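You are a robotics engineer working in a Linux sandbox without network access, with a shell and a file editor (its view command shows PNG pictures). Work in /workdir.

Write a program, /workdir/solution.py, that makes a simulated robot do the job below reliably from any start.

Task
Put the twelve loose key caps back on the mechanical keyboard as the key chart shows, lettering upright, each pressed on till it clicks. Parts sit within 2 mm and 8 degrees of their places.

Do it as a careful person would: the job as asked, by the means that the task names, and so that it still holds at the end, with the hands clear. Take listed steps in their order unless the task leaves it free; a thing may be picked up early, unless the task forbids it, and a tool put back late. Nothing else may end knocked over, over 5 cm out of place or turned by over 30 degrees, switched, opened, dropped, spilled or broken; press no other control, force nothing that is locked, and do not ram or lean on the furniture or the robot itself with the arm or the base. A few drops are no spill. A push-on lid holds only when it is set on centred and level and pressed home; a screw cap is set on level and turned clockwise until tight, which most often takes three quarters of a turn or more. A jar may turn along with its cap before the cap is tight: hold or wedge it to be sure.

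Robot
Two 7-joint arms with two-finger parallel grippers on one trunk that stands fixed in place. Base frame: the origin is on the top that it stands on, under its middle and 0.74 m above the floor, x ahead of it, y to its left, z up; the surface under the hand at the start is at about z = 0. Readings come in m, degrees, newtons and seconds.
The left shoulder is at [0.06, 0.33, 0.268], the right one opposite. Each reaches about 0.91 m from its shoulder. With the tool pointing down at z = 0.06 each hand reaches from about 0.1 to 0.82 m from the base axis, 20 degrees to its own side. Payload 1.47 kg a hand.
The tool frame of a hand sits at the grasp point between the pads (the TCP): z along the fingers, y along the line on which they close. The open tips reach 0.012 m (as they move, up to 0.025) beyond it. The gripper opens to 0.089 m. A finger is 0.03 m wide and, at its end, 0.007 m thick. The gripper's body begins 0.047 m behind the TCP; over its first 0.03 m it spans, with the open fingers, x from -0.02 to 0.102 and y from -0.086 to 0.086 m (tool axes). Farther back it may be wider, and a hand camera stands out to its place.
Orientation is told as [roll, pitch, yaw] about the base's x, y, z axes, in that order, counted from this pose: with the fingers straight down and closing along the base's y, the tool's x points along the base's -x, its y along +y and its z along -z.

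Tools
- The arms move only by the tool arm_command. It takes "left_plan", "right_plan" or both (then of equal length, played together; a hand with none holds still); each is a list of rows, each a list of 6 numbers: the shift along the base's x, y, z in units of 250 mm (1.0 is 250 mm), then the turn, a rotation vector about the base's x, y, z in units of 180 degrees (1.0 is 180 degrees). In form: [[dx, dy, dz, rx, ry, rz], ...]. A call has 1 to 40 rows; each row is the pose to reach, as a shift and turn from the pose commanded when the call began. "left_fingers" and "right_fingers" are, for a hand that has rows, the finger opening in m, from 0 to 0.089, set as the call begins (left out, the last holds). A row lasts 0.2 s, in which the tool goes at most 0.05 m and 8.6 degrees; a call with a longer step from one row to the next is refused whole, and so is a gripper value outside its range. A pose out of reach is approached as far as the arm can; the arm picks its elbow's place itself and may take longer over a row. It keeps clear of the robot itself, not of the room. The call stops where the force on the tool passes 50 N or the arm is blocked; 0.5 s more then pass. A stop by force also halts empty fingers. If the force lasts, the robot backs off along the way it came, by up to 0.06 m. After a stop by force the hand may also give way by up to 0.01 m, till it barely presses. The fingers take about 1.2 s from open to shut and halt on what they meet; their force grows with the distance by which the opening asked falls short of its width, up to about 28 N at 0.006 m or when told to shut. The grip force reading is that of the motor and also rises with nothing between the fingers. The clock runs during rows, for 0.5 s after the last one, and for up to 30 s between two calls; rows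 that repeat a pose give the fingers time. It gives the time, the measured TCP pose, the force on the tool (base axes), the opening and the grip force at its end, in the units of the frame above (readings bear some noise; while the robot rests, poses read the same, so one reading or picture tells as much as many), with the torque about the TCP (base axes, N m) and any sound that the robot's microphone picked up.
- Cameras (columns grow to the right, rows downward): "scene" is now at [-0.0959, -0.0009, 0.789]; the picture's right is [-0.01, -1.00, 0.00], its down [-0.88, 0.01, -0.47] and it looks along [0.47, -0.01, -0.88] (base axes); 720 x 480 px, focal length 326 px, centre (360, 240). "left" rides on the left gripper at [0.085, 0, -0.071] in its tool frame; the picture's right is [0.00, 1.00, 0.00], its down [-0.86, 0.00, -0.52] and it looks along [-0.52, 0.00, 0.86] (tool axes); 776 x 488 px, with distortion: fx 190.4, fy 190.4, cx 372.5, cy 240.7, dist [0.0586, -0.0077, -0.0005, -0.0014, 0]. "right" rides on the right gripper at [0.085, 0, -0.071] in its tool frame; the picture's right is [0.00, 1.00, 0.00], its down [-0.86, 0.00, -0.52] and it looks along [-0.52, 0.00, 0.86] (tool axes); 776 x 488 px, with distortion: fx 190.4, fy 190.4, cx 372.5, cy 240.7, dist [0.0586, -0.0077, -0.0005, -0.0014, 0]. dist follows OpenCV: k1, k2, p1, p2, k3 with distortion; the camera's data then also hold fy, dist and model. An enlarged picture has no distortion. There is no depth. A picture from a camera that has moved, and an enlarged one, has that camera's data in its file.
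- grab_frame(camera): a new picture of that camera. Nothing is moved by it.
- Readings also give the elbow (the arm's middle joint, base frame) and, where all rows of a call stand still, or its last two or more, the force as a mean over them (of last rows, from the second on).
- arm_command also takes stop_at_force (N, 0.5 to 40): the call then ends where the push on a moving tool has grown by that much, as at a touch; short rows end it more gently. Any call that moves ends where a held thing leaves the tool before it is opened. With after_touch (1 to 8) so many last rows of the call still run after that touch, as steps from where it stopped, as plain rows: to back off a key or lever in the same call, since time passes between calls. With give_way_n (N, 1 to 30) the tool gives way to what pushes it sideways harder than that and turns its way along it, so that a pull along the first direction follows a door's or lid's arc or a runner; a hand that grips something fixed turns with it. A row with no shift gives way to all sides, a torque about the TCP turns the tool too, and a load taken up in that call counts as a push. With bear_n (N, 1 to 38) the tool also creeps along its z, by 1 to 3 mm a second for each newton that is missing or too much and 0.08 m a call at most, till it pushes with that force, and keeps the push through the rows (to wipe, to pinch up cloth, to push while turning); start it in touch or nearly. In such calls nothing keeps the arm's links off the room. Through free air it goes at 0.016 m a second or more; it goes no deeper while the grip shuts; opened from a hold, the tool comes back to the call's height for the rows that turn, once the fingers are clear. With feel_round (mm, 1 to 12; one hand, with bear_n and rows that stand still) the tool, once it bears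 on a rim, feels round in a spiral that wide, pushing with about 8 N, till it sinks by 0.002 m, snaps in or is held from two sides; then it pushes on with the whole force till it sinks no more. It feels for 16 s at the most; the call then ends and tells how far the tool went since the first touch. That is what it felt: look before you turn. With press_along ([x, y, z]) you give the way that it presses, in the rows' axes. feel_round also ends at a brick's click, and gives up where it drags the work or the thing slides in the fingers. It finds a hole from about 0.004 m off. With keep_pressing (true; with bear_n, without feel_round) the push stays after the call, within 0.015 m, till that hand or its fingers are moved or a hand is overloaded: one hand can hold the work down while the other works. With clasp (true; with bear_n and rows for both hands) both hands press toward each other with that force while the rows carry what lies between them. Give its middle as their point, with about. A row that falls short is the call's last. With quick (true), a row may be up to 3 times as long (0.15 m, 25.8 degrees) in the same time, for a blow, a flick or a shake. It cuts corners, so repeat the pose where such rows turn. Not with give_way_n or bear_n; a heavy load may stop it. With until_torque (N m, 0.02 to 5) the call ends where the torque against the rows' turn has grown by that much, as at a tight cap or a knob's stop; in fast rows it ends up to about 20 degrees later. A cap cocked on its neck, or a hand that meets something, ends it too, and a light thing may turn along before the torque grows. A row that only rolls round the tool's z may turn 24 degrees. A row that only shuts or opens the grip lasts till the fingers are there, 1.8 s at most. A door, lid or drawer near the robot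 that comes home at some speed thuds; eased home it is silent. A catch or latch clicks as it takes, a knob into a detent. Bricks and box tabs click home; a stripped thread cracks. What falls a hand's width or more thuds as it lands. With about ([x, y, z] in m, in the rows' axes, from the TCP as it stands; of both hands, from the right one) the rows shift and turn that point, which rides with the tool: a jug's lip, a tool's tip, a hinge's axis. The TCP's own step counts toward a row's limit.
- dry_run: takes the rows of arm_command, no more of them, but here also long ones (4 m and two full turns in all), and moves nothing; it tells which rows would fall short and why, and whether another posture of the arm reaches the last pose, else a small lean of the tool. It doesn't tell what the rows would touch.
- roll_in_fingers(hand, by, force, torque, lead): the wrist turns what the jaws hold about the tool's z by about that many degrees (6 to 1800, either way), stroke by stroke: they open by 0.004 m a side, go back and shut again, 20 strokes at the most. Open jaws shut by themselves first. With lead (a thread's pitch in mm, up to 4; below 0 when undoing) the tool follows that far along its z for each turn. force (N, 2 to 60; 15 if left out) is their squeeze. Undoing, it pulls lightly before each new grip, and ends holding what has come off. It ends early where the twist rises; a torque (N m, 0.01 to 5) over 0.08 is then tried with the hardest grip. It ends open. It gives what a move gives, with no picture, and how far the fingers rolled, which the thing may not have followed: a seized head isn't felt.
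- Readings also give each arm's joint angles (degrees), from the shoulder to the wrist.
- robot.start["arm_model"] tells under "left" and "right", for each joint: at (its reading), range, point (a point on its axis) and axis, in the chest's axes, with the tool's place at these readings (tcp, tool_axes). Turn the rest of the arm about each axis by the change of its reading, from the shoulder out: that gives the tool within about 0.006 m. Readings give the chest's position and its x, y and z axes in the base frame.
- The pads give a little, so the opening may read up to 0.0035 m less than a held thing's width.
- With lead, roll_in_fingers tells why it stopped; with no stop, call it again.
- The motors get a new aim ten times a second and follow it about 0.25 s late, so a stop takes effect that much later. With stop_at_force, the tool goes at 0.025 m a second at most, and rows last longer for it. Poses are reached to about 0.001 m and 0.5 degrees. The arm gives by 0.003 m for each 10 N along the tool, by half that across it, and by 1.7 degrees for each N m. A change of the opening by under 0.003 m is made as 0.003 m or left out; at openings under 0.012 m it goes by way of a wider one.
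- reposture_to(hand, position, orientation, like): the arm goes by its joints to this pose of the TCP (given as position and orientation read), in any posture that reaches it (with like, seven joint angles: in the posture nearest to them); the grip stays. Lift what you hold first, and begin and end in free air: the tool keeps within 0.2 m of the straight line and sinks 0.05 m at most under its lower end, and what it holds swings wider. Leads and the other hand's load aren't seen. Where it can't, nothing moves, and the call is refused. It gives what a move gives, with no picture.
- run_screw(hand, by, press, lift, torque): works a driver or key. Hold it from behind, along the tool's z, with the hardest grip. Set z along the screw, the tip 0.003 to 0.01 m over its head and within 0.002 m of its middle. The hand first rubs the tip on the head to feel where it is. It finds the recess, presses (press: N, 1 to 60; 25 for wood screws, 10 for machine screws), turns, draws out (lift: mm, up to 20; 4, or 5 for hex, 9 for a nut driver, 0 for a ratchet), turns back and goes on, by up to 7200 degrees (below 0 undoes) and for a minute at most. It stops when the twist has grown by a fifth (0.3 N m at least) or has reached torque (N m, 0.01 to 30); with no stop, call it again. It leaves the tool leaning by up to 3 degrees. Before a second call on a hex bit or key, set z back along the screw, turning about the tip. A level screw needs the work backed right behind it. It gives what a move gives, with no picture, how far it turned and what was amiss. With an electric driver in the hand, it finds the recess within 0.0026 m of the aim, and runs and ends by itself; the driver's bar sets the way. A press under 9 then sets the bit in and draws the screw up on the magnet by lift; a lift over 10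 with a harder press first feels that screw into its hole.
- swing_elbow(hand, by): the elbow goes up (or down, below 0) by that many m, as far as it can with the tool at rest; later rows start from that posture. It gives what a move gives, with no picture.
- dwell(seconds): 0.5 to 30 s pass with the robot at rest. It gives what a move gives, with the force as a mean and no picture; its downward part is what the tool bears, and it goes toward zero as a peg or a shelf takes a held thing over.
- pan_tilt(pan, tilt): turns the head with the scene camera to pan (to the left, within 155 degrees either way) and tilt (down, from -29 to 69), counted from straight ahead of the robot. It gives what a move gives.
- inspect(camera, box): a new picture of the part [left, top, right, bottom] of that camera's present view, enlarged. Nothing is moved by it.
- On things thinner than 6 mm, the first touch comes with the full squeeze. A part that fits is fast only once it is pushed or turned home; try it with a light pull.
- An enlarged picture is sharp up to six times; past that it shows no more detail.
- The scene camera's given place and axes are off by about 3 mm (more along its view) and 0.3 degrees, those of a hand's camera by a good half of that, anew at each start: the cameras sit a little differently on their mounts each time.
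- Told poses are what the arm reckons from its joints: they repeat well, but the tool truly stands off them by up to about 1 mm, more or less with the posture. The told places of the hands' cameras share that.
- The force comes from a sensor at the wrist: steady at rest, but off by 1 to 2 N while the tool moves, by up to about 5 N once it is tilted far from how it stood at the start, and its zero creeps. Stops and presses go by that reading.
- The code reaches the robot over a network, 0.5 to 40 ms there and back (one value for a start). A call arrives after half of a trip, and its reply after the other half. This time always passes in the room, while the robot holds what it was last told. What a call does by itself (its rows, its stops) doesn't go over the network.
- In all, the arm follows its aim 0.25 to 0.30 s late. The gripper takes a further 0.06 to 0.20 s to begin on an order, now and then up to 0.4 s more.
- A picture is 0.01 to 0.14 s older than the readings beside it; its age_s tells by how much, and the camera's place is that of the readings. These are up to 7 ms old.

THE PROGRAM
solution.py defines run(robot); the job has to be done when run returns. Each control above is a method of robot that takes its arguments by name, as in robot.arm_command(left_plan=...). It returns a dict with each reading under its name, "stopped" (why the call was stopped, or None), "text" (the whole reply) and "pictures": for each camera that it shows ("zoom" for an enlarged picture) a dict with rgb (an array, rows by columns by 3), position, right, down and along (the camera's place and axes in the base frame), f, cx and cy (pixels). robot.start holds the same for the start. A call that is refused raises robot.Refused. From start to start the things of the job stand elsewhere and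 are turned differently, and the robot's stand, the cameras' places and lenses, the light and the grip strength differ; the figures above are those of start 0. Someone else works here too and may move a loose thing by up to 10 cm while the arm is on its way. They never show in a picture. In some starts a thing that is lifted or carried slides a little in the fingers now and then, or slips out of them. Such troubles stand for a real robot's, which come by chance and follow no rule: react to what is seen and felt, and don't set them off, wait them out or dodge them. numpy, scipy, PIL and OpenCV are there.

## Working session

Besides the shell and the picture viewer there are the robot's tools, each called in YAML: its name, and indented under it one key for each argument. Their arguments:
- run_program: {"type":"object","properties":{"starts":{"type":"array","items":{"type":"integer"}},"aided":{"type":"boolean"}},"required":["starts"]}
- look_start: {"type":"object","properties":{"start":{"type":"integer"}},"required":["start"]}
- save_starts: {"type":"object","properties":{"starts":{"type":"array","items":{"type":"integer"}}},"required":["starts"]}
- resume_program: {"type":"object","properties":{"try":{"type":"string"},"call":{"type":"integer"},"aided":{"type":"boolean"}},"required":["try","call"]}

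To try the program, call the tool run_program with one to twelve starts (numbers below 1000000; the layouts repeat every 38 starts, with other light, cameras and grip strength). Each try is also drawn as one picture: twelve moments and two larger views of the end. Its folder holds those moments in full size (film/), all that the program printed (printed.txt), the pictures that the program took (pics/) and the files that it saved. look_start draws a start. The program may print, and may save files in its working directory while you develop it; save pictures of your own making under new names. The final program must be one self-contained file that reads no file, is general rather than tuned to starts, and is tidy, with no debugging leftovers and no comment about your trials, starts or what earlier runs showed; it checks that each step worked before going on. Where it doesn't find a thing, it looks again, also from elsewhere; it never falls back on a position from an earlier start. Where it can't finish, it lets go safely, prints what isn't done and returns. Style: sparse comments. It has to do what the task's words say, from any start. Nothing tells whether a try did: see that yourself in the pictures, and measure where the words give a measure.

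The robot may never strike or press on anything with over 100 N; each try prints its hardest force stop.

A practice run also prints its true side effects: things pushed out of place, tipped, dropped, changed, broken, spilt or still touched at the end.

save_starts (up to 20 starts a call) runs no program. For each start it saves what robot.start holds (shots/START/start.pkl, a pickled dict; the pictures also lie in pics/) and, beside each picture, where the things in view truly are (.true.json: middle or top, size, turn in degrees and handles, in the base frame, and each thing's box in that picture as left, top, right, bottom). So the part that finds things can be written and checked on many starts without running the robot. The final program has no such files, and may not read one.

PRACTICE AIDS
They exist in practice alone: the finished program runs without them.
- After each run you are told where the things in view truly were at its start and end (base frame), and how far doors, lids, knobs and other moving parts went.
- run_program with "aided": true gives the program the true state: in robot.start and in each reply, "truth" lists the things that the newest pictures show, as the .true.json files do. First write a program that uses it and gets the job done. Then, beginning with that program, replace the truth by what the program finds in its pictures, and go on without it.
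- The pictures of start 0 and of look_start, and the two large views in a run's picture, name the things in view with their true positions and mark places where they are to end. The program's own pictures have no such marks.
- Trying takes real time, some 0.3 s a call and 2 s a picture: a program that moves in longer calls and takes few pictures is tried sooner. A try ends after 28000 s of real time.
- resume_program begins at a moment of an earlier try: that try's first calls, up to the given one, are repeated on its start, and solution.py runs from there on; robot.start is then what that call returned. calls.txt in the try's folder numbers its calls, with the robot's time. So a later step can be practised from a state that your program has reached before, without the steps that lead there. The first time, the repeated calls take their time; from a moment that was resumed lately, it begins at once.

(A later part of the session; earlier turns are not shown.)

```bash
cd /workdir && wc -l src/*.py solution.py && ls runs/058_start190 runs/058_start202 && cat runs/058_start190/printed.txt && cat runs/058_start202/printed.txt
```

```text
   112 src/p1_geom.py
   380 src/p2_arm.py
   169 src/p3_rig.py
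   142 src/p4_legend.py
   156 src/p5_survey.py
    85 src/p6_close.py
   110 src/p7_lost.py
   139 src/p8_plan.py
   621 src/p9_job.py
  1892 solution.py
  3806 total
runs/058_start190:
calls.txt
film
film.png
pics
printed.txt
solution.py

runs/058_start202:
calls.txt
film
film.png
pics
printed.txt
solution.py
no cap is between the fingers
a cap slipped out of the fingers
a cap is not where it was
a cap is not where it was
a cap is not where it was
a cap is not where it was
stopped in row 6 (left hand): the held thing left the tool; the commanded pose is now the measured one
the right arm finds no way
stopped (right hand): the force on the tool passed its limit at 141 N (the readings are from after the stop); the commanded pose is now the measured one
Not done: F2, F9 not on the keyboard.
a cap slipped out of the fingers
a cap slipped out of the fingers
a cap slipped out of the fingers
stopped (left hand): the force on the tool passed its limit at 182 N (the readings are from after the stop); the commanded pose is now the measured one
no clear way for the right arm
no clear way for the right arm
a cap slipped out of the fingers
no cap is between the fingers
stopped (right hand): the force on the tool passed its limit at 153 N (the readings are from after the stop); the commanded pose is now the measured one
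Not done: F9 not on the keyboard.
```

```bash
cd /workdir && cat src/p1_geom.py src/p2_arm.py
```

```text
"""Puts the twelve loose F-row key caps back on the keyboard."""
import functools
import itertools
from dataclasses import dataclass

import cv2
import numpy as np
from scipy import ndimage
from scipy.optimize import least_squares
from scipy.spatial.transform import Rotation

HANDS = ("left", "right")
OTHER = {"left": "right", "right": "left"}
UP = np.array([0.0, 0.0, 1.0])
TOOL_DOWN = np.diag([-1.0, 1.0, -1.0])
TIP = 0.025  # fingertips beyond the TCP at a cap's width
PAD = 0.03

# Cap axes: x along the lettering, y toward its top, z up, origin in the middle of the rim.
NUMBERS = range(1, 13)
PRINT_KEY = 13  # stands close enough to F12 to count as its neighbour
CAP_WIDTH, TOP_WIDTH, CAP_HEIGHT = 0.0181, 0.0136, 0.0116
UPRIGHT, ON_SIDE, INVERTED = 0, 101, 180  # the tilts at which a cap rests
GRIP_HEIGHT = 0.0055  # fingertips above the rim

# Keyboard axes: x along the rows, y toward the F row, origin under its middle.
PITCH = 0.01905
CASE = np.array([0.362, 0.144, 0.019])
KEY_TOP, STEM_TOP, SLIDER_Z, SEAT_Z = 0.036, 0.029, 0.025, 0.0242
ROW_Y = 0.0541
SLOT_X = (np.array([2.5, 3.5, 4.5, 5.5, 7, 8, 9, 10, 11.5, 12.5, 13.5, 14.5]) - 9.125) * PITCH
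CHART = np.array([0.42, 0.143, 0.179])


class Trouble(Exception):
    """A step did not work out."""


class Slip(Trouble):
    """The held cap left the fingers."""


def turn(axis, degrees):
    return Rotation.from_euler(axis, degrees, degrees=True).as_matrix()


def rotvec(R):
    return Rotation.from_matrix(R).as_rotvec(degrees=True)


def angle(R):
    return np.degrees(np.arccos(np.clip((np.trace(R, axis1=-2, axis2=-1) - 1) / 2, -1, 1)))


def wrap(degrees):
    return (degrees + 180) % 360 - 180


def group(number):
    """Which block of the F row a key belongs to."""
    return min((number - 1) // 4, 2)


def norm(v):
    return np.linalg.norm(v, axis=-1)


@dataclass(eq=False)
class Pose:
    p: np.ndarray
    R: np.ndarray

    @staticmethod
    def flat(x, y, yaw, z=0.0):
        return Pose(np.array([x, y, z], float), turn("z", yaw))

    def __mul__(self, other):
        return Pose(self.p + self.R @ other.p, self.R @ other.R)

    def inverse(self):
        return Pose(-self.R.T @ self.p, self.R.T)

    def world(self, points):
        return np.asarray(points) @ self.R.T + self.p

    def local(self, points):
        return (np.asarray(points) - self.p) @ self.R

    def shifted(self, by):
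        return Pose(self.p + by, self.R)

    def near(self, other, distance, degrees):
        return norm(self.p - other.p) < distance and angle(self.R @ other.R.T) < degrees

    @property
    def yaw(self):
        return np.degrees(np.arctan2(self.R[1, 0], self.R[0, 0]))


def box_distance(points, low, high):
    d = np.maximum(np.asarray(low) - points, points - np.asarray(high))
    return norm(np.maximum(d, 0)) + np.minimum(d.max(-1), 0)


def capsule_distance(points, a, b, radius):
    """Distances (..., points, capsules) from points to the capsules' skins."""
    d = b - a
    length2 = np.maximum((d * d).sum(-1), 1e-9)[..., None, :]
    along = points @ np.swapaxes(d, -1, -2) - (a * d).sum(-1)[..., None, :]
    t = np.clip(along / length2, 0, 1)
    far2 = (points ** 2).sum(-1)[..., None] - 2 * points @ np.swapaxes(a, -1, -2) + (a * a).sum(-1)[..., None, :]
    return np.sqrt(np.maximum(far2 + t * (t * length2 - 2 * along), 0)) - radius


# ---------------------------------------------------------------- the robot's body

# Capsules (link, end, end, radius) from the shoulder, with the right arm stretched upward; the left mirrors it.
ARM_SHAPE = [
    (0, (0, 0, -0.25), (0, 0, -0.06), 0.047),
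    (0, (0, 0, -0.285), (0, 0, -0.285), 0.068),
    (0, (-0.085, -0.015, -0.243), (-0.085, 0.015, -0.243), 0.014),
    (0, (-0.06, -0.015, -0.243), (-0.06, 0.015, -0.243), 0.016),
    (1, (0, -0.012, 0), (0, 0.03, 0), 0.05),
    (2, (0, 0.092, -0.008), (0, 0.092, 0.115), 0.042),
    (2, (0, 0.06, 0.115), (0, 0, 0.115), 0.046),
    (2, (0, 0, 0.115), (0, 0, 0.19), 0.044),
    (3, (0, 0, 0.19), (0.03, 0.03, 0.285), 0.042),
    (3, (0.0525, 0.025, 0.293), (0.0525, -0.04, 0.293), 0.046),
    (4, (0.0525, -0.082, 0.293), (-0.025, -0.082, 0.355), 0.038),
    (4, (-0.025, -0.06, 0.355), (-0.025, 0, 0.355), 0.042),
    (4, (-0.025, 0, 0.355), (-0.025, 0, 0.48), 0.042),
    (5, (-0.025, 0, 0.48), (-0.025, -0.01, 0.52), 0.04),
    (5, (-0.025, -0.035, 0.53), (-0.025, -0.052, 0.635), 0.031),
    (6, (-0.025, 0.008, 0.635), (-0.102, 0.008, 0.635), 0.043),
    (6, (-0.04, 0, 0.65), (-0.101, 0, 0.69), 0.036),
    (6, (-0.101, 0, 0.64), (-0.101, 0, 0.715), 0.038),
]
MAST_SHAPE = [
    ((0, 0, 0), (0, 0, 0.01), 0.055),
    ((0, 0, 0.04), (0, 0, 0.07), 0.04),
    ((-0.08, -0.013, 0.098), (0.06, -0.013, 0.098), 0.016),
    ((-0.08, 0.013, 0.098), (0.06, 0.013, 0.098), 0.016),
    ((-0.005, 0, 0.11), (-0.135, 0, 0.76), 0.022),
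]
HEAD_SHAPE = [((-0.13, -0.04, 0.81), (-0.13, 0.04, 0.81), 0.07)]
# The arm's controller keeps the hands at least this far from the mast and from the arms' feet.
KEEP_OUT = [((0, 0, 0.035), (0, 0, 0.045), 0.052)] + [
    zone for y in (-0.33, 0.33)
    for zone in (((0.033, y, 0.068), (0.077, y, 0.063), 0.069), ((0.07, y, 0.1), (0.07, y, 0.21), 0.056))]
EFFORT = np.array([1.2, 1.2, 1, 1, 0.8, 0.8, 0.35])  # cost of a degree in each joint


def gripper_shape(width):
    """Capsules (end, end, radius) in the tool's axes."""
    half = width / 2
    tip = TIP - 0.055 + np.sqrt(0.055 ** 2 - (half - 0.009) ** 2)
    shape = [
        ((0.005, -0.028, -0.07), (0.005, 0.028, -0.07), 0.025),
        ((0.002, -0.022, -0.098), (0.002, 0.022, -0.098), 0.03),
        ((0, -0.012, -0.127), (0, 0.012, -0.127), 0.036),
        ((-0.011, -0.04, -0.055), (-0.011, 0.04, -0.055), 0.01),
        ((0.021, -0.04, -0.055), (0.021, 0.04, -0.055), 0.01),
        ((0, -0.045, -0.165), (0, -0.045, -0.165), 0.012),
        ((0.092, 0, -0.082), (0.092, 0, -0.082), 0.022),
        ((0.04, 0, -0.12), (0.075, 0, -0.098), 0.009),
    ]
    for s in (-1, 1):
        knuckle = (0, s * (0.05 + 0.33 * width), -0.045)
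        for x, y, z, r in ((0.0125, 0.0035, 0.0035, 0.0035), (0.01, 0.007, 0.018, 0.007),
                           (0.01, 0.007, 0.031, 0.007), (0.008, 0.009, 0.046, 0.01)):
            shape.append(((-x, s * (half + y), tip - z), (x, s * (half + y), tip - z), r))
        shape += [((0, s * (half + 0.02), tip - 0.052), knuckle, 0.007),
                  (knuckle, (0, s * 0.05, -0.066), 0.007),
                  ((-0.045, s * 0.007, -0.091), (-0.045, s * 0.007, -0.107), 0.014)]
    return shape


def stack(shape):
    return [np.array(column, float) for column in zip(*shape)]


def balls_along(a, b, radius):
    """Fills capsules with balls; gives their middles and the capsule of each."""
    counts = np.ceil(norm(b - a) / np.maximum(radius, 0.009)).astype(int) + 1
    return (np.concatenate([np.linspace(*ends) for ends in zip(a, b, counts)]),
            np.repeat(np.arange(len(a)), counts))


class Arm:
    """Kinematics and shape of one arm; joint angles are in degrees, one row per posture."""

    def __init__(self, model, chest):
        points, axes = np.array(model["point"], float), np.array(model["axis"], float)
        axes /= norm(axes)[:, None]
        tool = Pose(np.array(model["tcp"], float), np.array(model["tool_axes"], float).T)
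        for j, at in enumerate(model["at"]):
            R = Rotation.from_rotvec(-at * axes[j], degrees=True).as_matrix()
            back = Pose(points[j] - R @ points[j], R)
            points[j + 1:], axes[j + 1:], tool = back.world(points[j + 1:]), axes[j + 1:] @ R.T, back * tool
        self.points, self.axes = points + chest, axes
        self.tool0 = Pose(tool.p + chest, Rotation.from_matrix(tool.R).as_matrix())
        self.shoulder = self.points[0]
        self.skew = np.array([np.cross(np.eye(3), axis) for axis in axes])
        self.sign = np.where(axes[:, 2] < -0.5, -1.0, 1.0)
        self.low, self.high = np.array(model["range"], float).T
        self.shapes = {}

    def links(self, q):
        q = np.radians(np.atleast_2d(q))[:, :, None, None]
        steps = np.eye(3) + np.sin(q) * self.skew + (1 - np.cos(q)) * (self.skew @ self.skew)
        R, t = np.empty((len(q), 8, 3, 3)), np.zeros((len(q), 8, 3))
        R[:, 0] = np.eye(3)
        for j in range(7):
            R[:, j + 1] = R[:, j] @ steps[:, j]
            t[:, j + 1] = t[:, j] + (R[:, j] - R[:, j + 1]) @ self.points[j]
        return R, t

    def tools(self, q):
        R, t = self.links(q)
        return R[:, 7] @ self.tool0.p + t[:, 7], R[:, 7] @ self.tool0.R

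    def tool(self, q):
        p, R = self.tools(q)
        return Pose(p[0], R[0])

    def solve(self, p, R, q, steps=16, limited=True):
        """Damped least squares from the postures q; gives the results and which of them are there."""
        q = np.array(np.atleast_2d(q), float)
        leeway = np.where(limited, -2, [180, -2] * 3 + [180])
        low, high = self.low - leeway, self.high + leeway
        for _ in range(steps):
            turns, t = self.links(q)
            at, axes_now = turns[:, 7] @ self.tool0.p + t[:, 7], turns[:, 7] @ self.tool0.R
            error = np.hstack([p - at, 0.15 * np.cross(axes_now, R, axis=-2).sum(-1)])
            axes = (turns[:, :7] @ self.axes[..., None])[..., 0]
            pivots = (turns[:, :7] @ self.points[..., None])[..., 0] + t[:, :7]
            J = np.concatenate([np.cross(axes, at[:, None] - pivots), 0.3 * axes], 2)
            J[(q <= low) | (q >= high)] *= 0.05
            step = np.degrees(J @ np.linalg.solve(J.swapaxes(1, 2) @ J + 1e-4 * np.eye(6), error[..., None]))[..., 0]
            step *= 25 / np.maximum(np.abs(step).max(1, keepdims=True), 25)
            q = np.clip(q + step, low, high)
        return q, (norm(error) < 5e-4) & (angle(axes_now.swapaxes(1, 2) @ R) < 1)

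    def postures(self, poses, swivels, wrists):
        """Postures for these tool poses, with the index of the pose that each reaches."""
        index, swivel, wrist = np.array(list(itertools.product(range(len(poses)), swivels, wrists))).T
        p, R = np.array([x.p for x in poses])[index], np.array([x.R for x in poses])[index]
        reach = p - 0.25 * R[:, :, 2] - self.shoulder
        radius = norm(reach[:, :2])
        q = np.zeros((len(p), 7))
        q[:, 0] = wrap(np.degrees(np.arctan2(reach[:, 1], reach[:, 0])) - swivel)
        q[:, 1] = np.interp(radius, [0.2, 0.5, 0.75], [-25, 20, 60])
        q[:, 2] = swivel
        q[:, 3] = np.interp(radius, [0.2, 0.5, 0.75], [175, 120, 50])
        rest = self.links(q * self.sign)[0][:, 4].swapaxes(1, 2) @ R @ self.tool0.R.T
        q[:, 4] = np.degrees(np.arctan2(wrist * rest[:, 1, 2], wrist * rest[:, 0, 2]))
        q[:, 5] = wrist * np.degrees(np.arccos(np.clip(rest[:, 2, 2], -1, 1)))
        q[:, 6] = np.degrees(np.arctan2(wrist * rest[:, 2, 1], -wrist * rest[:, 2, 0]))
        q = self.solve(p, R, q * self.sign, 6, limited=False)[0]
        q[:, ::2] = wrap(q[:, ::2])
        q, there = self.solve(p, R, np.clip(q, self.low + 3, self.high - 3), 10)
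        return q[there], index[there]

    def legs(self, start, goal):
        """Splits a joint move until the tool keeps near a straight line in each part."""
        path = self.tools(np.linspace(start, goal, 11))[0]
        sag = min(path[0, 2], path[-1, 2]) - path[:, 2].min()
        if norm(path - np.linspace(path[0], path[-1], 11)).max() < 0.12 and sag < 0.03:
            return [goal]
        return self.legs(start, (start + goal) / 2) + self.legs((start + goal) / 2, goal)

    def shape(self, width):
        key = round(width, 3)
        if key not in self.shapes:
            link, a, b, radius = stack(ARM_SHAPE)
            hand_a, hand_b, hand_radius = stack(gripper_shape(key))
            link = np.r_[link, [7] * len(hand_a)].astype(int)
            mirror = [1, self.sign[0], 1]
            a = np.r_[a * mirror + self.shoulder, self.tool0.world(hand_a)]
            b = np.r_[b * mirror + self.shoulder, self.tool0.world(hand_b)]
            radius = np.r_[radius, hand_radius]
            self.shapes[key] = link, a, b, radius, *balls_along(a, b, radius)
        return self.shapes[key]

    @staticmethod
    def carry(frames, link, points):
        R, t = frames
        return np.concatenate([points[link == j] @ R[:, j].swapaxes(1, 2) + t[:, j, None] for j in range(8)], 1)

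    def capsules(self, q, width):
        link, a, b, radius, _, _ = self.shape(width)
        frames = self.links(q)
        return self.carry(frames, link, a), self.carry(frames, link, b), radius, link

    def balls(self, q, width):
        link, _, _, radius, middles, owner = self.shape(width)
        return self.carry(self.links(q), link[owner], middles), radius[owner], link[owner]


class Room:
    """What stands on and round the desk."""

    CELL = 0.005
    CORNER = np.array([-0.25, -1.15])
    GRID = (230, 460)
    CLUTTER_HEIGHT, FURNITURE_HEIGHT = 0.32, 0.13
    REAR = -0.45

    def __init__(self):
        self.desk = self.keyboard = self.chart = self.clutter = None

    def cells(self):
        i, j = np.indices(self.GRID)
        return np.dstack([i * self.CELL + self.CORNER[0], j * self.CELL + self.CORNER[1], np.zeros(self.GRID)])

    def index(self, points):
        ij = np.rint((points[..., :2] - self.CORNER) / self.CELL).astype(int)
        return np.clip(ij[..., 0], 0, self.GRID[0] - 1), np.clip(ij[..., 1], 0, self.GRID[1] - 1)

    def to_keyboard(self, points):
        local = self.keyboard.local(points)
        half = CASE / 2
        return np.minimum(box_distance(local, [-half[0], -half[1], -1], [half[0], half[1], CASE[2]]),
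                          box_distance(local, [-0.174, -0.064, 0], [0.174, 0.064, KEY_TOP]))

    def to_chart(self, points):
        x, y, z = np.moveaxis(np.abs(self.chart.local(points)), -1, 0)
        half, height = CHART[1] / 2, CHART[2]
        face = (y * height + (z - height) * half) / np.hypot(half, height)
        d = np.stack([x - CHART[0] / 2, np.maximum(face, z - height)], -1)
        return norm(np.maximum(d, 0)) + np.minimum(d.max(-1), 0)

    def to_things(self, points):
        d = np.full(points.shape[:-1], 1.0)
        if self.keyboard is not None:
            d = np.minimum(d, self.to_keyboard(points))
        if self.chart is not None:
            d = np.minimum(d, self.to_chart(points) - 0.003)
        return d

    def to_walls(self, points):
        (_, right), (back, left) = self.desk
        return np.minimum(back - points[..., 0], np.minimum(points[..., 1] - right, left - points[..., 1]))

    def to_surroundings(self, points):
        """Distances from the walls, from the duct on the far one, and from furniture at the desk's near edge."""
        (front, _), (back, _) = self.desk
        x, z = points[..., 0], points[..., 2]
        duct, furniture = np.maximum(back - 0.05 - x, 0.2 - z), np.maximum(x - front, z - self.FURNITURE_HEIGHT)
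        return np.min([self.to_walls(points), duct, furniture, x - self.REAR], 0)

    def on_desk(self, points, margin=0.012):
        inside = (self.to_walls(points) > margin) & (points[..., 0] > self.desk[0, 0] + margin)
        return inside & (self.to_clutter(points) > margin)

    def to_clutter(self, points):
        if self.clutter is None:
            return np.full(points.shape[:-1], 1.0)
        return np.hypot(self.clutter[self.index(points)], np.maximum(points[..., 2] - self.CLUTTER_HEIGHT, 0))


class Space:
    """Clearances of one arm's postures from the room and from the rest of the robot."""

    def __init__(self, arm, room, width, others, caps=(), laden=False, barred=()):
        self.arm, self.room, self.width, self.laden = arm, room, width, laden
        self.caps, self.barred = np.reshape(caps, (-1, 3)), barred
        a, b, radius, link = arm.capsules(np.zeros(7), width)
        self.fixed = [np.r_[own[link == 0], rest] for own, rest in zip((a[0], b[0], radius), others)]

    def from_room(self, middles, radius, link):
        """Room left by the balls; the fingers may come closer to things than the arm may."""
        finger = radius < 0.0075
        spare = np.where(link < 7, 0.015, np.where(finger, 0.0, 0.003))
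        d = np.minimum(self.room.to_things(middles) - spare, self.room.to_surroundings(middles) - 0.005)
        d = np.minimum(d, np.where(link > 2, self.room.to_clutter(middles) - 0.005, 1))
        d = np.minimum(d, middles[..., 2] + np.where(finger, 0.008, -spare))
        low = middles[..., 2] - radius < 0.05
        if len(self.caps) and low.any():
            d[low] = np.minimum(d[low], norm(middles[low][:, None] - self.caps).min(1) - 0.012)
        return (d - radius).min(-1)

    def from_body(self, middles, radius, moving=True):
        d = capsule_distance(middles, *self.fixed).min(2) - np.where(radius < 0.0075, 0.002, 0.01)
        if moving:
            d = np.minimum(d, capsule_distance(middles, *stack(KEEP_OUT)).min(2))
        return (d - radius).min(1)

    def gripper(self, poses):
        """The least clearance of the bare gripper at these poses, while its fingers shut."""
        least = np.full(len(poses), np.inf)
        for width in np.arange(self.width, CAP_WIDTH, -0.018):
            a, b, radius = stack(gripper_shape(width) + [((0, 0, -0.16), (0, 0, -0.24), 0.038)])
            middles, owner = balls_along(a, b, radius)
            middles, radius = np.array([pose.world(middles) for pose in poses]), radius[owner]
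            least = np.min([least, self.from_room(middles, radius, np.full(len(radius), 7)),
                            self.from_body(middles, radius, width == self.width)], 0)
        return least

    def clearances(self, q):
        """Clearances of these postures: from the room, of the gripper from the body, of the arm from the robot."""
        middles, radius, link = self.arm.balls(q, self.width)
        room = self.from_room(middles[:, link > 1], radius[link > 1], link[link > 1])
        if self.laden:
            p, R = self.arm.tools(q)
            room = np.minimum(room, self.from_room((p + TIP * R[:, :, 2])[:, None], np.array([0.011]), np.array([7])))
        wrist, upper = (link == 5) | (link == 6), (link > 1) & (link < 5)
        others = [column[4:] for column in self.fixed]
        arm = np.minimum(self.from_body(middles[:, wrist], radius[wrist]),
                         (capsule_distance(middles[:, upper], *others).min(2) - radius[upper]).min(1) - 0.01)
        a, b, thick, part = self.arm.capsules(q, self.width)
        for moving, met in ((link > 4, (part == 1) | (part == 2)), (link == 7, (part == 3) | (part == 4))):
            d = capsule_distance(middles[:, moving], a[:, met], b[:, met], thick[met]).min(2)
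            arm = np.minimum(arm, (d - radius[moving]).min(1) - 0.012)
        return np.array([room, self.from_body(middles[:, link == 7], radius[link == 7]), arm])

    def route(self, start, goal, margin, trail=()):
        """Postures from start to goal in straight joint moves, this far off the robot; the trail shows a way out."""
        wanted, ends = np.array([[0.02], [margin], [margin]]), np.array([start, goal])
        tight = np.minimum(self.clearances(ends) - 0.002, wanted)
        end_tools = self.arm.tools(ends)[0]

        def clear(q):
            off = norm(self.arm.tools(q)[0][:, None] - end_tools) + 0.001 * np.abs(q[:, None] - ends).max(2)
            needed = np.minimum((tight[:, None] + 0.1 * np.maximum(off - 0.02, 0)).min(2), wanted)
            return (self.clearances(q) >= needed).all(0)

        def advance(a, b):
            """How far the straight move from a to b is clear."""
            line = np.linspace(a, b, int(np.ceil(np.abs(b - a) @ [.4, .4, .25, .25, .1, .1, .1] / 1.2)) + 2)
            for i in range(1, len(line), 12):
                blocked = ~clear(line[i:i + 12])
                if blocked.any():
                    return line[max(i + blocked.argmax() - 2, 0)]
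            return b

        path = self.explore(start, goal, advance, trail)
        return path and shorten(path, lambda a, b: advance(a, b) is b)[1:]

    def explore(self, start, goal, advance, trail):
        """Grows a tree of clear moves from each end till the two meet."""
        rng, trees = np.random.default_rng(), ([[start]], [[goal]])

        def grow(tree, target):
            branch = tree[effort(np.array([branch[-1] for branch in tree]), target).argmin()]
            tip = advance(branch[-1], target)
            if tip is target or effort(tip, branch[-1]) > 2:
                tree.append(branch + [tip])
                return tree[-1]
            return None

        for q in trail:
            grow(trees[0], q)
        target = start
        for count in range(1200):
            first, second = trees[::(-1) ** count]
            if (branch := grow(first, target)) and (other := grow(second, branch[-1])) and other[-1] is branch[-1]:
                return (branch + other[-2::-1])[::(-1) ** count]
            near = second[rng.integers(len(second))][-1], start + rng.random() * (goal - start)
            target = self.wander(near[rng.integers(2)], min(10 + count / 4, 50), rng)
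        return None

    def wander(self, q, scatter, rng):
        """A posture near q, more likely a higher one."""
        if rng.random() < 0.5:
            q = q + rng.normal(0, scatter, 7) - [0, scatter / 2, 0, scatter / 2, 0, 0, 0]
        else:
            tool = self.arm.tool(q)
            away = rng.normal(0, scatter / 500, 3) + (UP - rng.random() * tool.R[:, 2]) * rng.uniform(0, scatter / 100)
            q = self.arm.solve(tool.p + away, tool.R, q, 6)[0][0]
        return np.clip(q, self.arm.low + 4, self.arm.high - 4)


def effort(a, b):
    return norm((a - b) * EFFORT)


def shorten(path, joined):
    """Cuts corners off a path, where that saves more than a stop costs."""
    rng = np.random.default_rng(0)

    def length(points):
        return (effort(np.array(points[1:]), points[:-1]) + 25).sum()

    for _ in range(80 * (len(path) > 2)):
        cuts = np.sort(rng.uniform(-0.5, len(path) - 0.5, 2).clip(0, len(path) - 1))
        cuts = np.where(rng.random(2) < 0.5, np.rint(cuts), cuts)
        a, b = (np.array([np.interp(cut, range(len(path)), joint) for joint in np.transpose(path)]) for cut in cuts)
        shorter = path[:int(np.ceil(cuts[0]))] + [a, b] + path[int(cuts[1]) + 1:]
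        if length(shorter) < length(path) - 1 and joined(a, b):
            path = shorter
    return path
```

```bash
cd /workdir && cat src/p3_rig.py src/p8_plan.py
```

```text
# ---------------------------------------------------------------- the robot's controls

class View:
    """A picture together with its camera."""

    def __init__(self, picture):
        self.rgb = np.ascontiguousarray(picture["rgb"], np.uint8)
        R = Rotation.from_matrix(np.c_[picture["right"], picture["down"], picture["along"]]).as_matrix()
        self.eye = Pose(np.array(picture["position"], float), R)
        self.focal = np.array([picture["f"], picture.get("fy", picture["f"])])
        self.centre = np.array([picture["cx"], picture["cy"]]) - 0.5
        self.lens = picture.get("dist", np.zeros(5))
        self.size = np.array(self.rgb.shape[1::-1])

    def project(self, points):
        local = self.eye.local(points)
        x, y = np.moveaxis(local[..., :2] / np.maximum(local[..., 2:], 1e-4), -1, 0)
        k1, k2, p1, p2, _ = self.lens
        r2 = np.minimum(x * x + y * y, 5.5)
        bend = 1 + k1 * r2 + k2 * r2 * r2
        bent = np.stack([x * (bend + 2 * p1 * y) + p2 * (r2 + 2 * x * x),
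                         y * (bend + 2 * p2 * x) + p1 * (r2 + 2 * y * y)], -1)
        return np.where(local[..., 2:] > 1e-3, bent * self.focal + self.centre, -1e4)

    def shows(self, points, border=2):
        pixels = self.project(points)
        return ((pixels >= border) & (pixels <= self.size - 1 - border)).all(-1)

    def sample(self, points, image=None):
        """The picture's values at a grid of points."""
        pixels = np.clip(self.project(points), -1e4, 1e4).astype(np.float32)
        return cv2.remap(self.rgb if image is None else image, pixels[..., 0], pixels[..., 1], cv2.INTER_LINEAR,
                         borderMode=cv2.BORDER_REPLICATE)

    def gray(self):
        return self.rgb.mean(2, dtype=np.float32)

    def shade(self, points):
        pixels = np.moveaxis(self.project(points)[..., ::-1], -1, 0)
        return ndimage.map_coordinates(self.gray, pixels, float, order=1, mode="nearest")

    def grain(self, points):
        """The width of a pixel at these points."""
        return self.eye.local(points)[..., 2] / self.focal[0]


class Rig:
    """The robot's controls, in terms of poses."""

    def __init__(self, robot):
        self.robot, self.state = robot, robot.start
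        chest = np.array(robot.start["chest position"])
        self.arms = {hand: Arm(robot.start["arm_model"][hand], chest) for hand in HANDS}
        self.aim = {hand: self.pose(hand) for hand in HANDS}
        self.plain = {name: View(picture) for name, picture in robot.start["pictures"].items()}
        self.mounts = {hand: self.pose(hand).inverse() * self.plain[hand].eye for hand in HANDS}

    def pose(self, hand):
        R = Rotation.from_euler("xyz", self.state[hand + "_orientation"], degrees=True).as_matrix()
        return Pose(np.array(self.state[hand + "_position"], float), R @ TOOL_DOWN)

    def joints(self, hand):
        return np.array(self.state[hand + "_joint angles"], float)

    def width(self, hand):
        return self.state[hand + "_width"]

    def force(self, hand):
        return np.array(self.state[hand + "_force"], float)

    def body(self, other, q):
        """Capsules of the mast and of the other arm in this posture."""
        a, b, radius, _ = self.arms[other].capsules(q, self.width(other))
        return [np.r_[x, y] for x, y in zip((a[0], b[0], radius), stack(MAST_SHAPE + HEAD_SHAPE))]

    def balls(self):
        """The whole robot as balls: middles and radii."""
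        a, b, radius = stack(MAST_SHAPE)
        middles, owner = balls_along(a, b, radius)
        parts = [(middles, radius[owner])]
        for hand in HANDS:
            middles, radius, _ = self.arms[hand].balls(self.joints(hand), self.width(hand))
            parts.append((middles[0], radius))
        return [np.concatenate(column) for column in zip(*parts)]

    def move(self, hand, goal, step=0.03, rest=0, fingers=None, **options):
        """Moves the tool in a straight line; tells why it stopped short, if it did."""
        aim = self.aim[hand]
        shift, swing = goal.p - aim.p, rotvec(goal.R @ aim.R.T)
        count = int(np.clip(np.ceil(max(norm(shift) / step, norm(swing) / 7)), 1, 40 - rest))
        rows = np.minimum(np.arange(1, count + rest + 1) / count, 1)[:, None] * np.r_[shift / 0.25, swing / 180]
        if fingers is not None:
            options[hand + "_fingers"] = fingers
        self.state = self.robot.arm_command(**{hand + "_plan": rows.tolist()}, **options)
        stopped, missed = self.state["stopped"], norm(self.pose(hand).p - goal.p)
        if not stopped and missed > 0.002 and "out of reach" in self.state["text"]:
            stopped = f"the {hand} hand does not reach"
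        self.aim[hand] = self.pose(hand) if stopped else goal
        return stopped or (f"the {hand} hand falls short" if missed > 0.022 else None)

    def reaches(self, hand, goal):
        aim = self.aim[hand]
        row = np.r_[(goal.p - aim.p) / 0.25, rotvec(goal.R @ aim.R.T) / 180]
        return "would fall short" not in self.robot.dry_run(**{hand + "_plan": [row.tolist()]})["text"]

    def shift(self, hand, by, **options):
        return self.move(hand, self.aim[hand].shifted(by), **options)

    def grip(self, hand, width):
        self.move(hand, self.aim[hand], rest=2 + int(abs(width - self.width(hand)) / 0.013), fingers=width)

    def settle(self, hand, goal, within=0.0002):
        """Takes out what is left of the tool's error after a move."""
        for _ in range(3):
            now, aim = self.pose(hand), self.aim[hand]
            if now.near(goal, within, 0.6):
                break
            corrected = Pose(aim.p + goal.p - now.p, goal.R @ now.R.T @ aim.R)
            if norm(corrected.p - goal.p) > 0.004:
                return f"the {hand} hand does not get there"
            if stopped := self.move(hand, corrected, rest=1):
                return stopped
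        return None

    def reposture(self, hand, q, goal=None, splits=2):
        """Moves the arm by its joints, in halves where the whole move is refused."""
        goal = goal or self.arms[hand].tool(q)
        orientation = Rotation.from_matrix(goal.R @ TOOL_DOWN).as_euler("xyz", degrees=True)
        try:
            self.state = self.robot.reposture_to(hand=hand, position=goal.p.tolist(),
                                                 orientation=orientation.tolist(), like=q.tolist())
        except self.robot.Refused:
            if not splits:
                return f"the {hand} arm finds no way"
            return (self.reposture(hand, (self.joints(hand) + q) / 2, None, splits - 1)
                    or self.reposture(hand, q, goal, splits - 1))
        self.aim[hand] = self.pose(hand) if self.state["stopped"] else goal
        return self.state["stopped"]

    def turn_head(self, pan, tilt):
        self.state = self.robot.pan_tilt(pan=float(pan), tilt=float(tilt))
        self.plain["scene"] = self.look("scene")

    def camera(self, name):
        """The plain view's camera as it stands now."""
        if name in HANDS:
            self.plain[name].eye = self.pose(name) * self.mounts[name]
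        return self.plain[name]

    def placed(self, name, view):
        if name in HANDS:
            view.eye.p = self.pose(name).world(self.mounts[name].p)
        return view

    def look(self, name):
        return self.placed(name, View(self.robot.grab_frame(camera=name)["pictures"][name]))

    def look_at(self, name, points):
        """An enlarged picture that holds these points."""
        camera = self.camera(name)
        pixels = camera.project(np.reshape(points, (-1, 3)))
        low, high = pixels.min(0), pixels.max(0)
        half = camera.size / 2 * np.clip(((high - low + 8) / camera.size).max(), 1 / 6, 1)
        middle = np.clip((low + high) / 2, half, camera.size - half)
        box = np.rint(np.r_[middle - half, middle + half]).astype(int).tolist()
        return self.placed(name, View(self.robot.inspect(camera=name, box=box)["pictures"]["zoom"]))


# ---------------------------------------------------------------- planning

OPEN, RELEASE = 0.03, 0.024
STAND_OFF = 0.04
PARK = np.array([0, -20, 0, 75, 0, 125, 0.0])


@dataclass(eq=False)
class Hold:
    hand: str
    number: int  # None unless the cap is upright and was read
    pose: Pose  # as the cap is to be set down, in the tool's axes
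    tries: int = 0
    square: bool = False  # fit to be seated


@dataclass(frozen=True)
class Grip:
    """How the tool stands on a cap: turned to a side, leaning about the closing line, off square, off centre."""
    side: float
    lean: float = 0
    skew: float = 0
    offset: float = 0
    opening: float = OPEN
    flips: bool = False

    def tool(self):
        R = turn("z", self.side + self.skew) @ TOOL_DOWN @ turn("y", self.lean)
        if self.flips:
            return Pose(np.array([-self.offset, 0, 0.0016 + PAD / 2 * abs(R[2, 0])]) - TIP * R[:, 2], R)
        if not self.lean:
            return Pose(R[:, 0] * self.offset + UP * (GRIP_HEIGHT + TIP), R)
        corner = np.array([-PAD / 2 * np.sign(R[2, 0]), 0, TIP])
        outward = R @ (corner * [1, 0, 0]) * [1, 1, 0]
        along, low = (np.interp(abs(self.lean), [10, 25, 45], values) for values in ([0.014, 0.008, 0.004],
                                                                                    [0.003, 0.002, 0.002]))
        return Pose(outward / norm(outward) * (along + self.offset) + UP * low - R @ corner, R)

    @property
    def cost(self):
        lean, skew = abs(self.lean), abs(self.skew)
        return 3 * lean + (3 + lean / 12) * skew + 5000 * (self.opening - OPEN) + 20000 * abs(self.offset)


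SIDES = (0, 90, 180, 270)
LEANS = (0, -12, 12, -24, 24, -34, 34, 44, 54, 62)
OTHER_GRIPS = [
    [Grip(side) for side in SIDES],
    [Grip(side, lean, skew, offset, 0.034) for side in SIDES for skew in (0, -15, 15, -30, 30)
     for lean, offset in [(lean, 0) for lean in LEANS] + [(0, -0.01), (0, 0.01)]],
    [Grip(side, lean, skew, offset, opening) for side in SIDES for skew in (0, -15, 15, -30, 30, 45)
     for lean, offset in ((-24, 0), (-24, 0.003), (-34, 0), (-34, 0.003), (44, 0), (54, 0), (62, 0))
     for opening in (0.034, 0.05, 0.065, 0.08)],
]
# Gripped with one of these and let go with the other, a cap is rolled by a quarter turn.
FLIPS = {48: Grip(0, -34, flips=True), -34: Grip(180, 48, flips=True)}


def flip_grips(tilt):
    turns, offset = (SIDES, 0) if tilt == INVERTED else ((0,), 0.004)
    return [Grip(side + 180 * (lean < 0), lean, offset=offset, flips=True) for side in turns for lean in FLIPS]


def fishing_grips(foot, seated):
    """(cost, opening, tool pose) for taking a cap off the keyboard, by how much of it comes between the pads."""
    heights = np.arange(0.001, 0.024, 0.001)
    column = (grid(span(0.006, 0.002), span(0.006, 0.002)).reshape(-1, 1, 3) + UP * heights[:, None]).reshape(-1, 3)
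    chance = np.exp(-(column[:, 2] / 0.01) ** 2)
    found = []
    for opening, side, lean in itertools.product((0.029, 0.038), range(0, 360, 30), (0, -32, -18, 18, 32, 45)):
        R = turn("z", side) @ TOOL_DOWN @ turn("y", lean)
        ends = grid(span(PAD / 2, 0.0015), span(opening / 2 + 0.007, 0.002))
        edges = ends[:, [0, -1]].reshape(-1, 1, 3) - UP * heights[::2, None]
        swept = np.r_[ends.reshape(-1, 3), edges.reshape(-1, 3)] @ R.T
        tips = foot * [1, 1, 0] + span(0.018, 0.002)[:, None] * turn("z", side)[:, 0]
        tips[:, 2] = (keyboard_heights(swept + tips[:, None], seated) - swept[:, 2]).max(1) + 0.0012
        across, _, beyond = np.moveaxis((foot + column - tips[:, None]) @ R, -1, 0)
        shares = ((np.abs(across) < PAD / 2) & (beyond < 0)) @ chance / chance.sum()
        costs = -250 * np.log(shares + 1e-6) + 3000 * np.abs(across.mean(1)) + 2 * abs(lean) + 100 * (opening < 0.03)
        found += [(costs[i], opening, Pose(tips[i] - TIP * R[:, 2], R)) for i in np.argsort(costs)[:2]]
    found.sort(key=lambda grip: grip[0])
    return [grip for grip in found[:80] if grip[0] < found[0][0] + 500]


@dataclass(eq=False)
class Visit:
    """A way to bring a hand to one of several poses: by a posture that stands off it."""
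    hand: str
    index: int
    goal: Pose
    above: Pose
    q: np.ndarray
    cost: float


def standing_off(pose):
    return pose.shifted(-STAND_OFF * pose.R[:, 2])


def onward_cost(pick, index, seats):
    """The cost of going on from a pick to a seat with the grip of this index; seats is None where none is sought."""
    if seats is None:
        return 0
    return min((seat.cost + effort(pick.q, seat.q) for seat in seats if seat.index == index), default=np.inf)


def visits(hand, space, poses, rise=None, thorough=False):
    """The clear postures for going to these poses in a straight line: along the tool, or down by the rise."""
    arm, aboves = space.arm, [pose.shifted(UP * rise) if rise else standing_off(pose) for pose in poses]
    open_ones = np.flatnonzero(space.gripper(poses) > -0.0005) if poses else []
    if not len(open_ones):
        return []
    swivels, wrists = ((0, -25, 25, -50, 50, -75, 75, -105, 105), (1, -1)) if thorough else ((0, -30, 30), (1,))
    q, index = arm.postures([poses[i] for i in open_ones], swivels, wrists)
    index = open_ones[index]
    if not len(q):
        return []
    high, there = arm.solve(np.array([aboves[i].p for i in index]), np.array([aboves[i].R for i in index]), q, 8)
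    least, most = np.minimum(q, high), np.maximum(q, high)
    travel = np.minimum(least - arm.low, arm.high - most).min(1)
    up_there = space.clearances(high)
    clearances = np.minimum(space.clearances(q), up_there)
    places, turns = arm.tools(q)
    same_posture = same_pose = 0
    for visit in space.barred:
        apart = norm(places - visit.goal.p)
        same_posture += (apart < 0.012) & (np.abs(high - visit.q).max(1) < 20)
        same_pose += (apart < 0.004) & (angle(turns @ visit.goal.R.T) < 5)
    cost = [4000, 9000, 6000] @ np.maximum([[0.012], [0.014], [0.033]] - clearances, 0)
    cost += 50000 * np.maximum(0.004 - clearances[1], 0) + 120000 * np.maximum(0.008 - up_there[1], 0)
    cost += 200 * same_posture + 120 * same_pose
    cost += 8 * np.maximum(15 - travel, 0) + 10 * np.maximum((most - least).max(1) - 15, 0)
    cost += 15 * np.maximum(36 - least[:, 3], 0) + 3 * np.maximum(20 - np.abs(q[:, 5]), 0)
    cost += 2 * np.maximum(np.abs(q[:, [0, 2, 4]]) - 100, 0).sum(1)
    clear = (clearances > [[0.001], [-0.0005], [0.001]]).all(0)
    good = there & clear & (travel > 3) & (least[:, 3] > 22) & (same_posture < 3)
    return [Visit(hand, index[i], poses[index[i]], aboves[index[i]], high[i], cost[i]) for i in np.flatnonzero(good)]
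```

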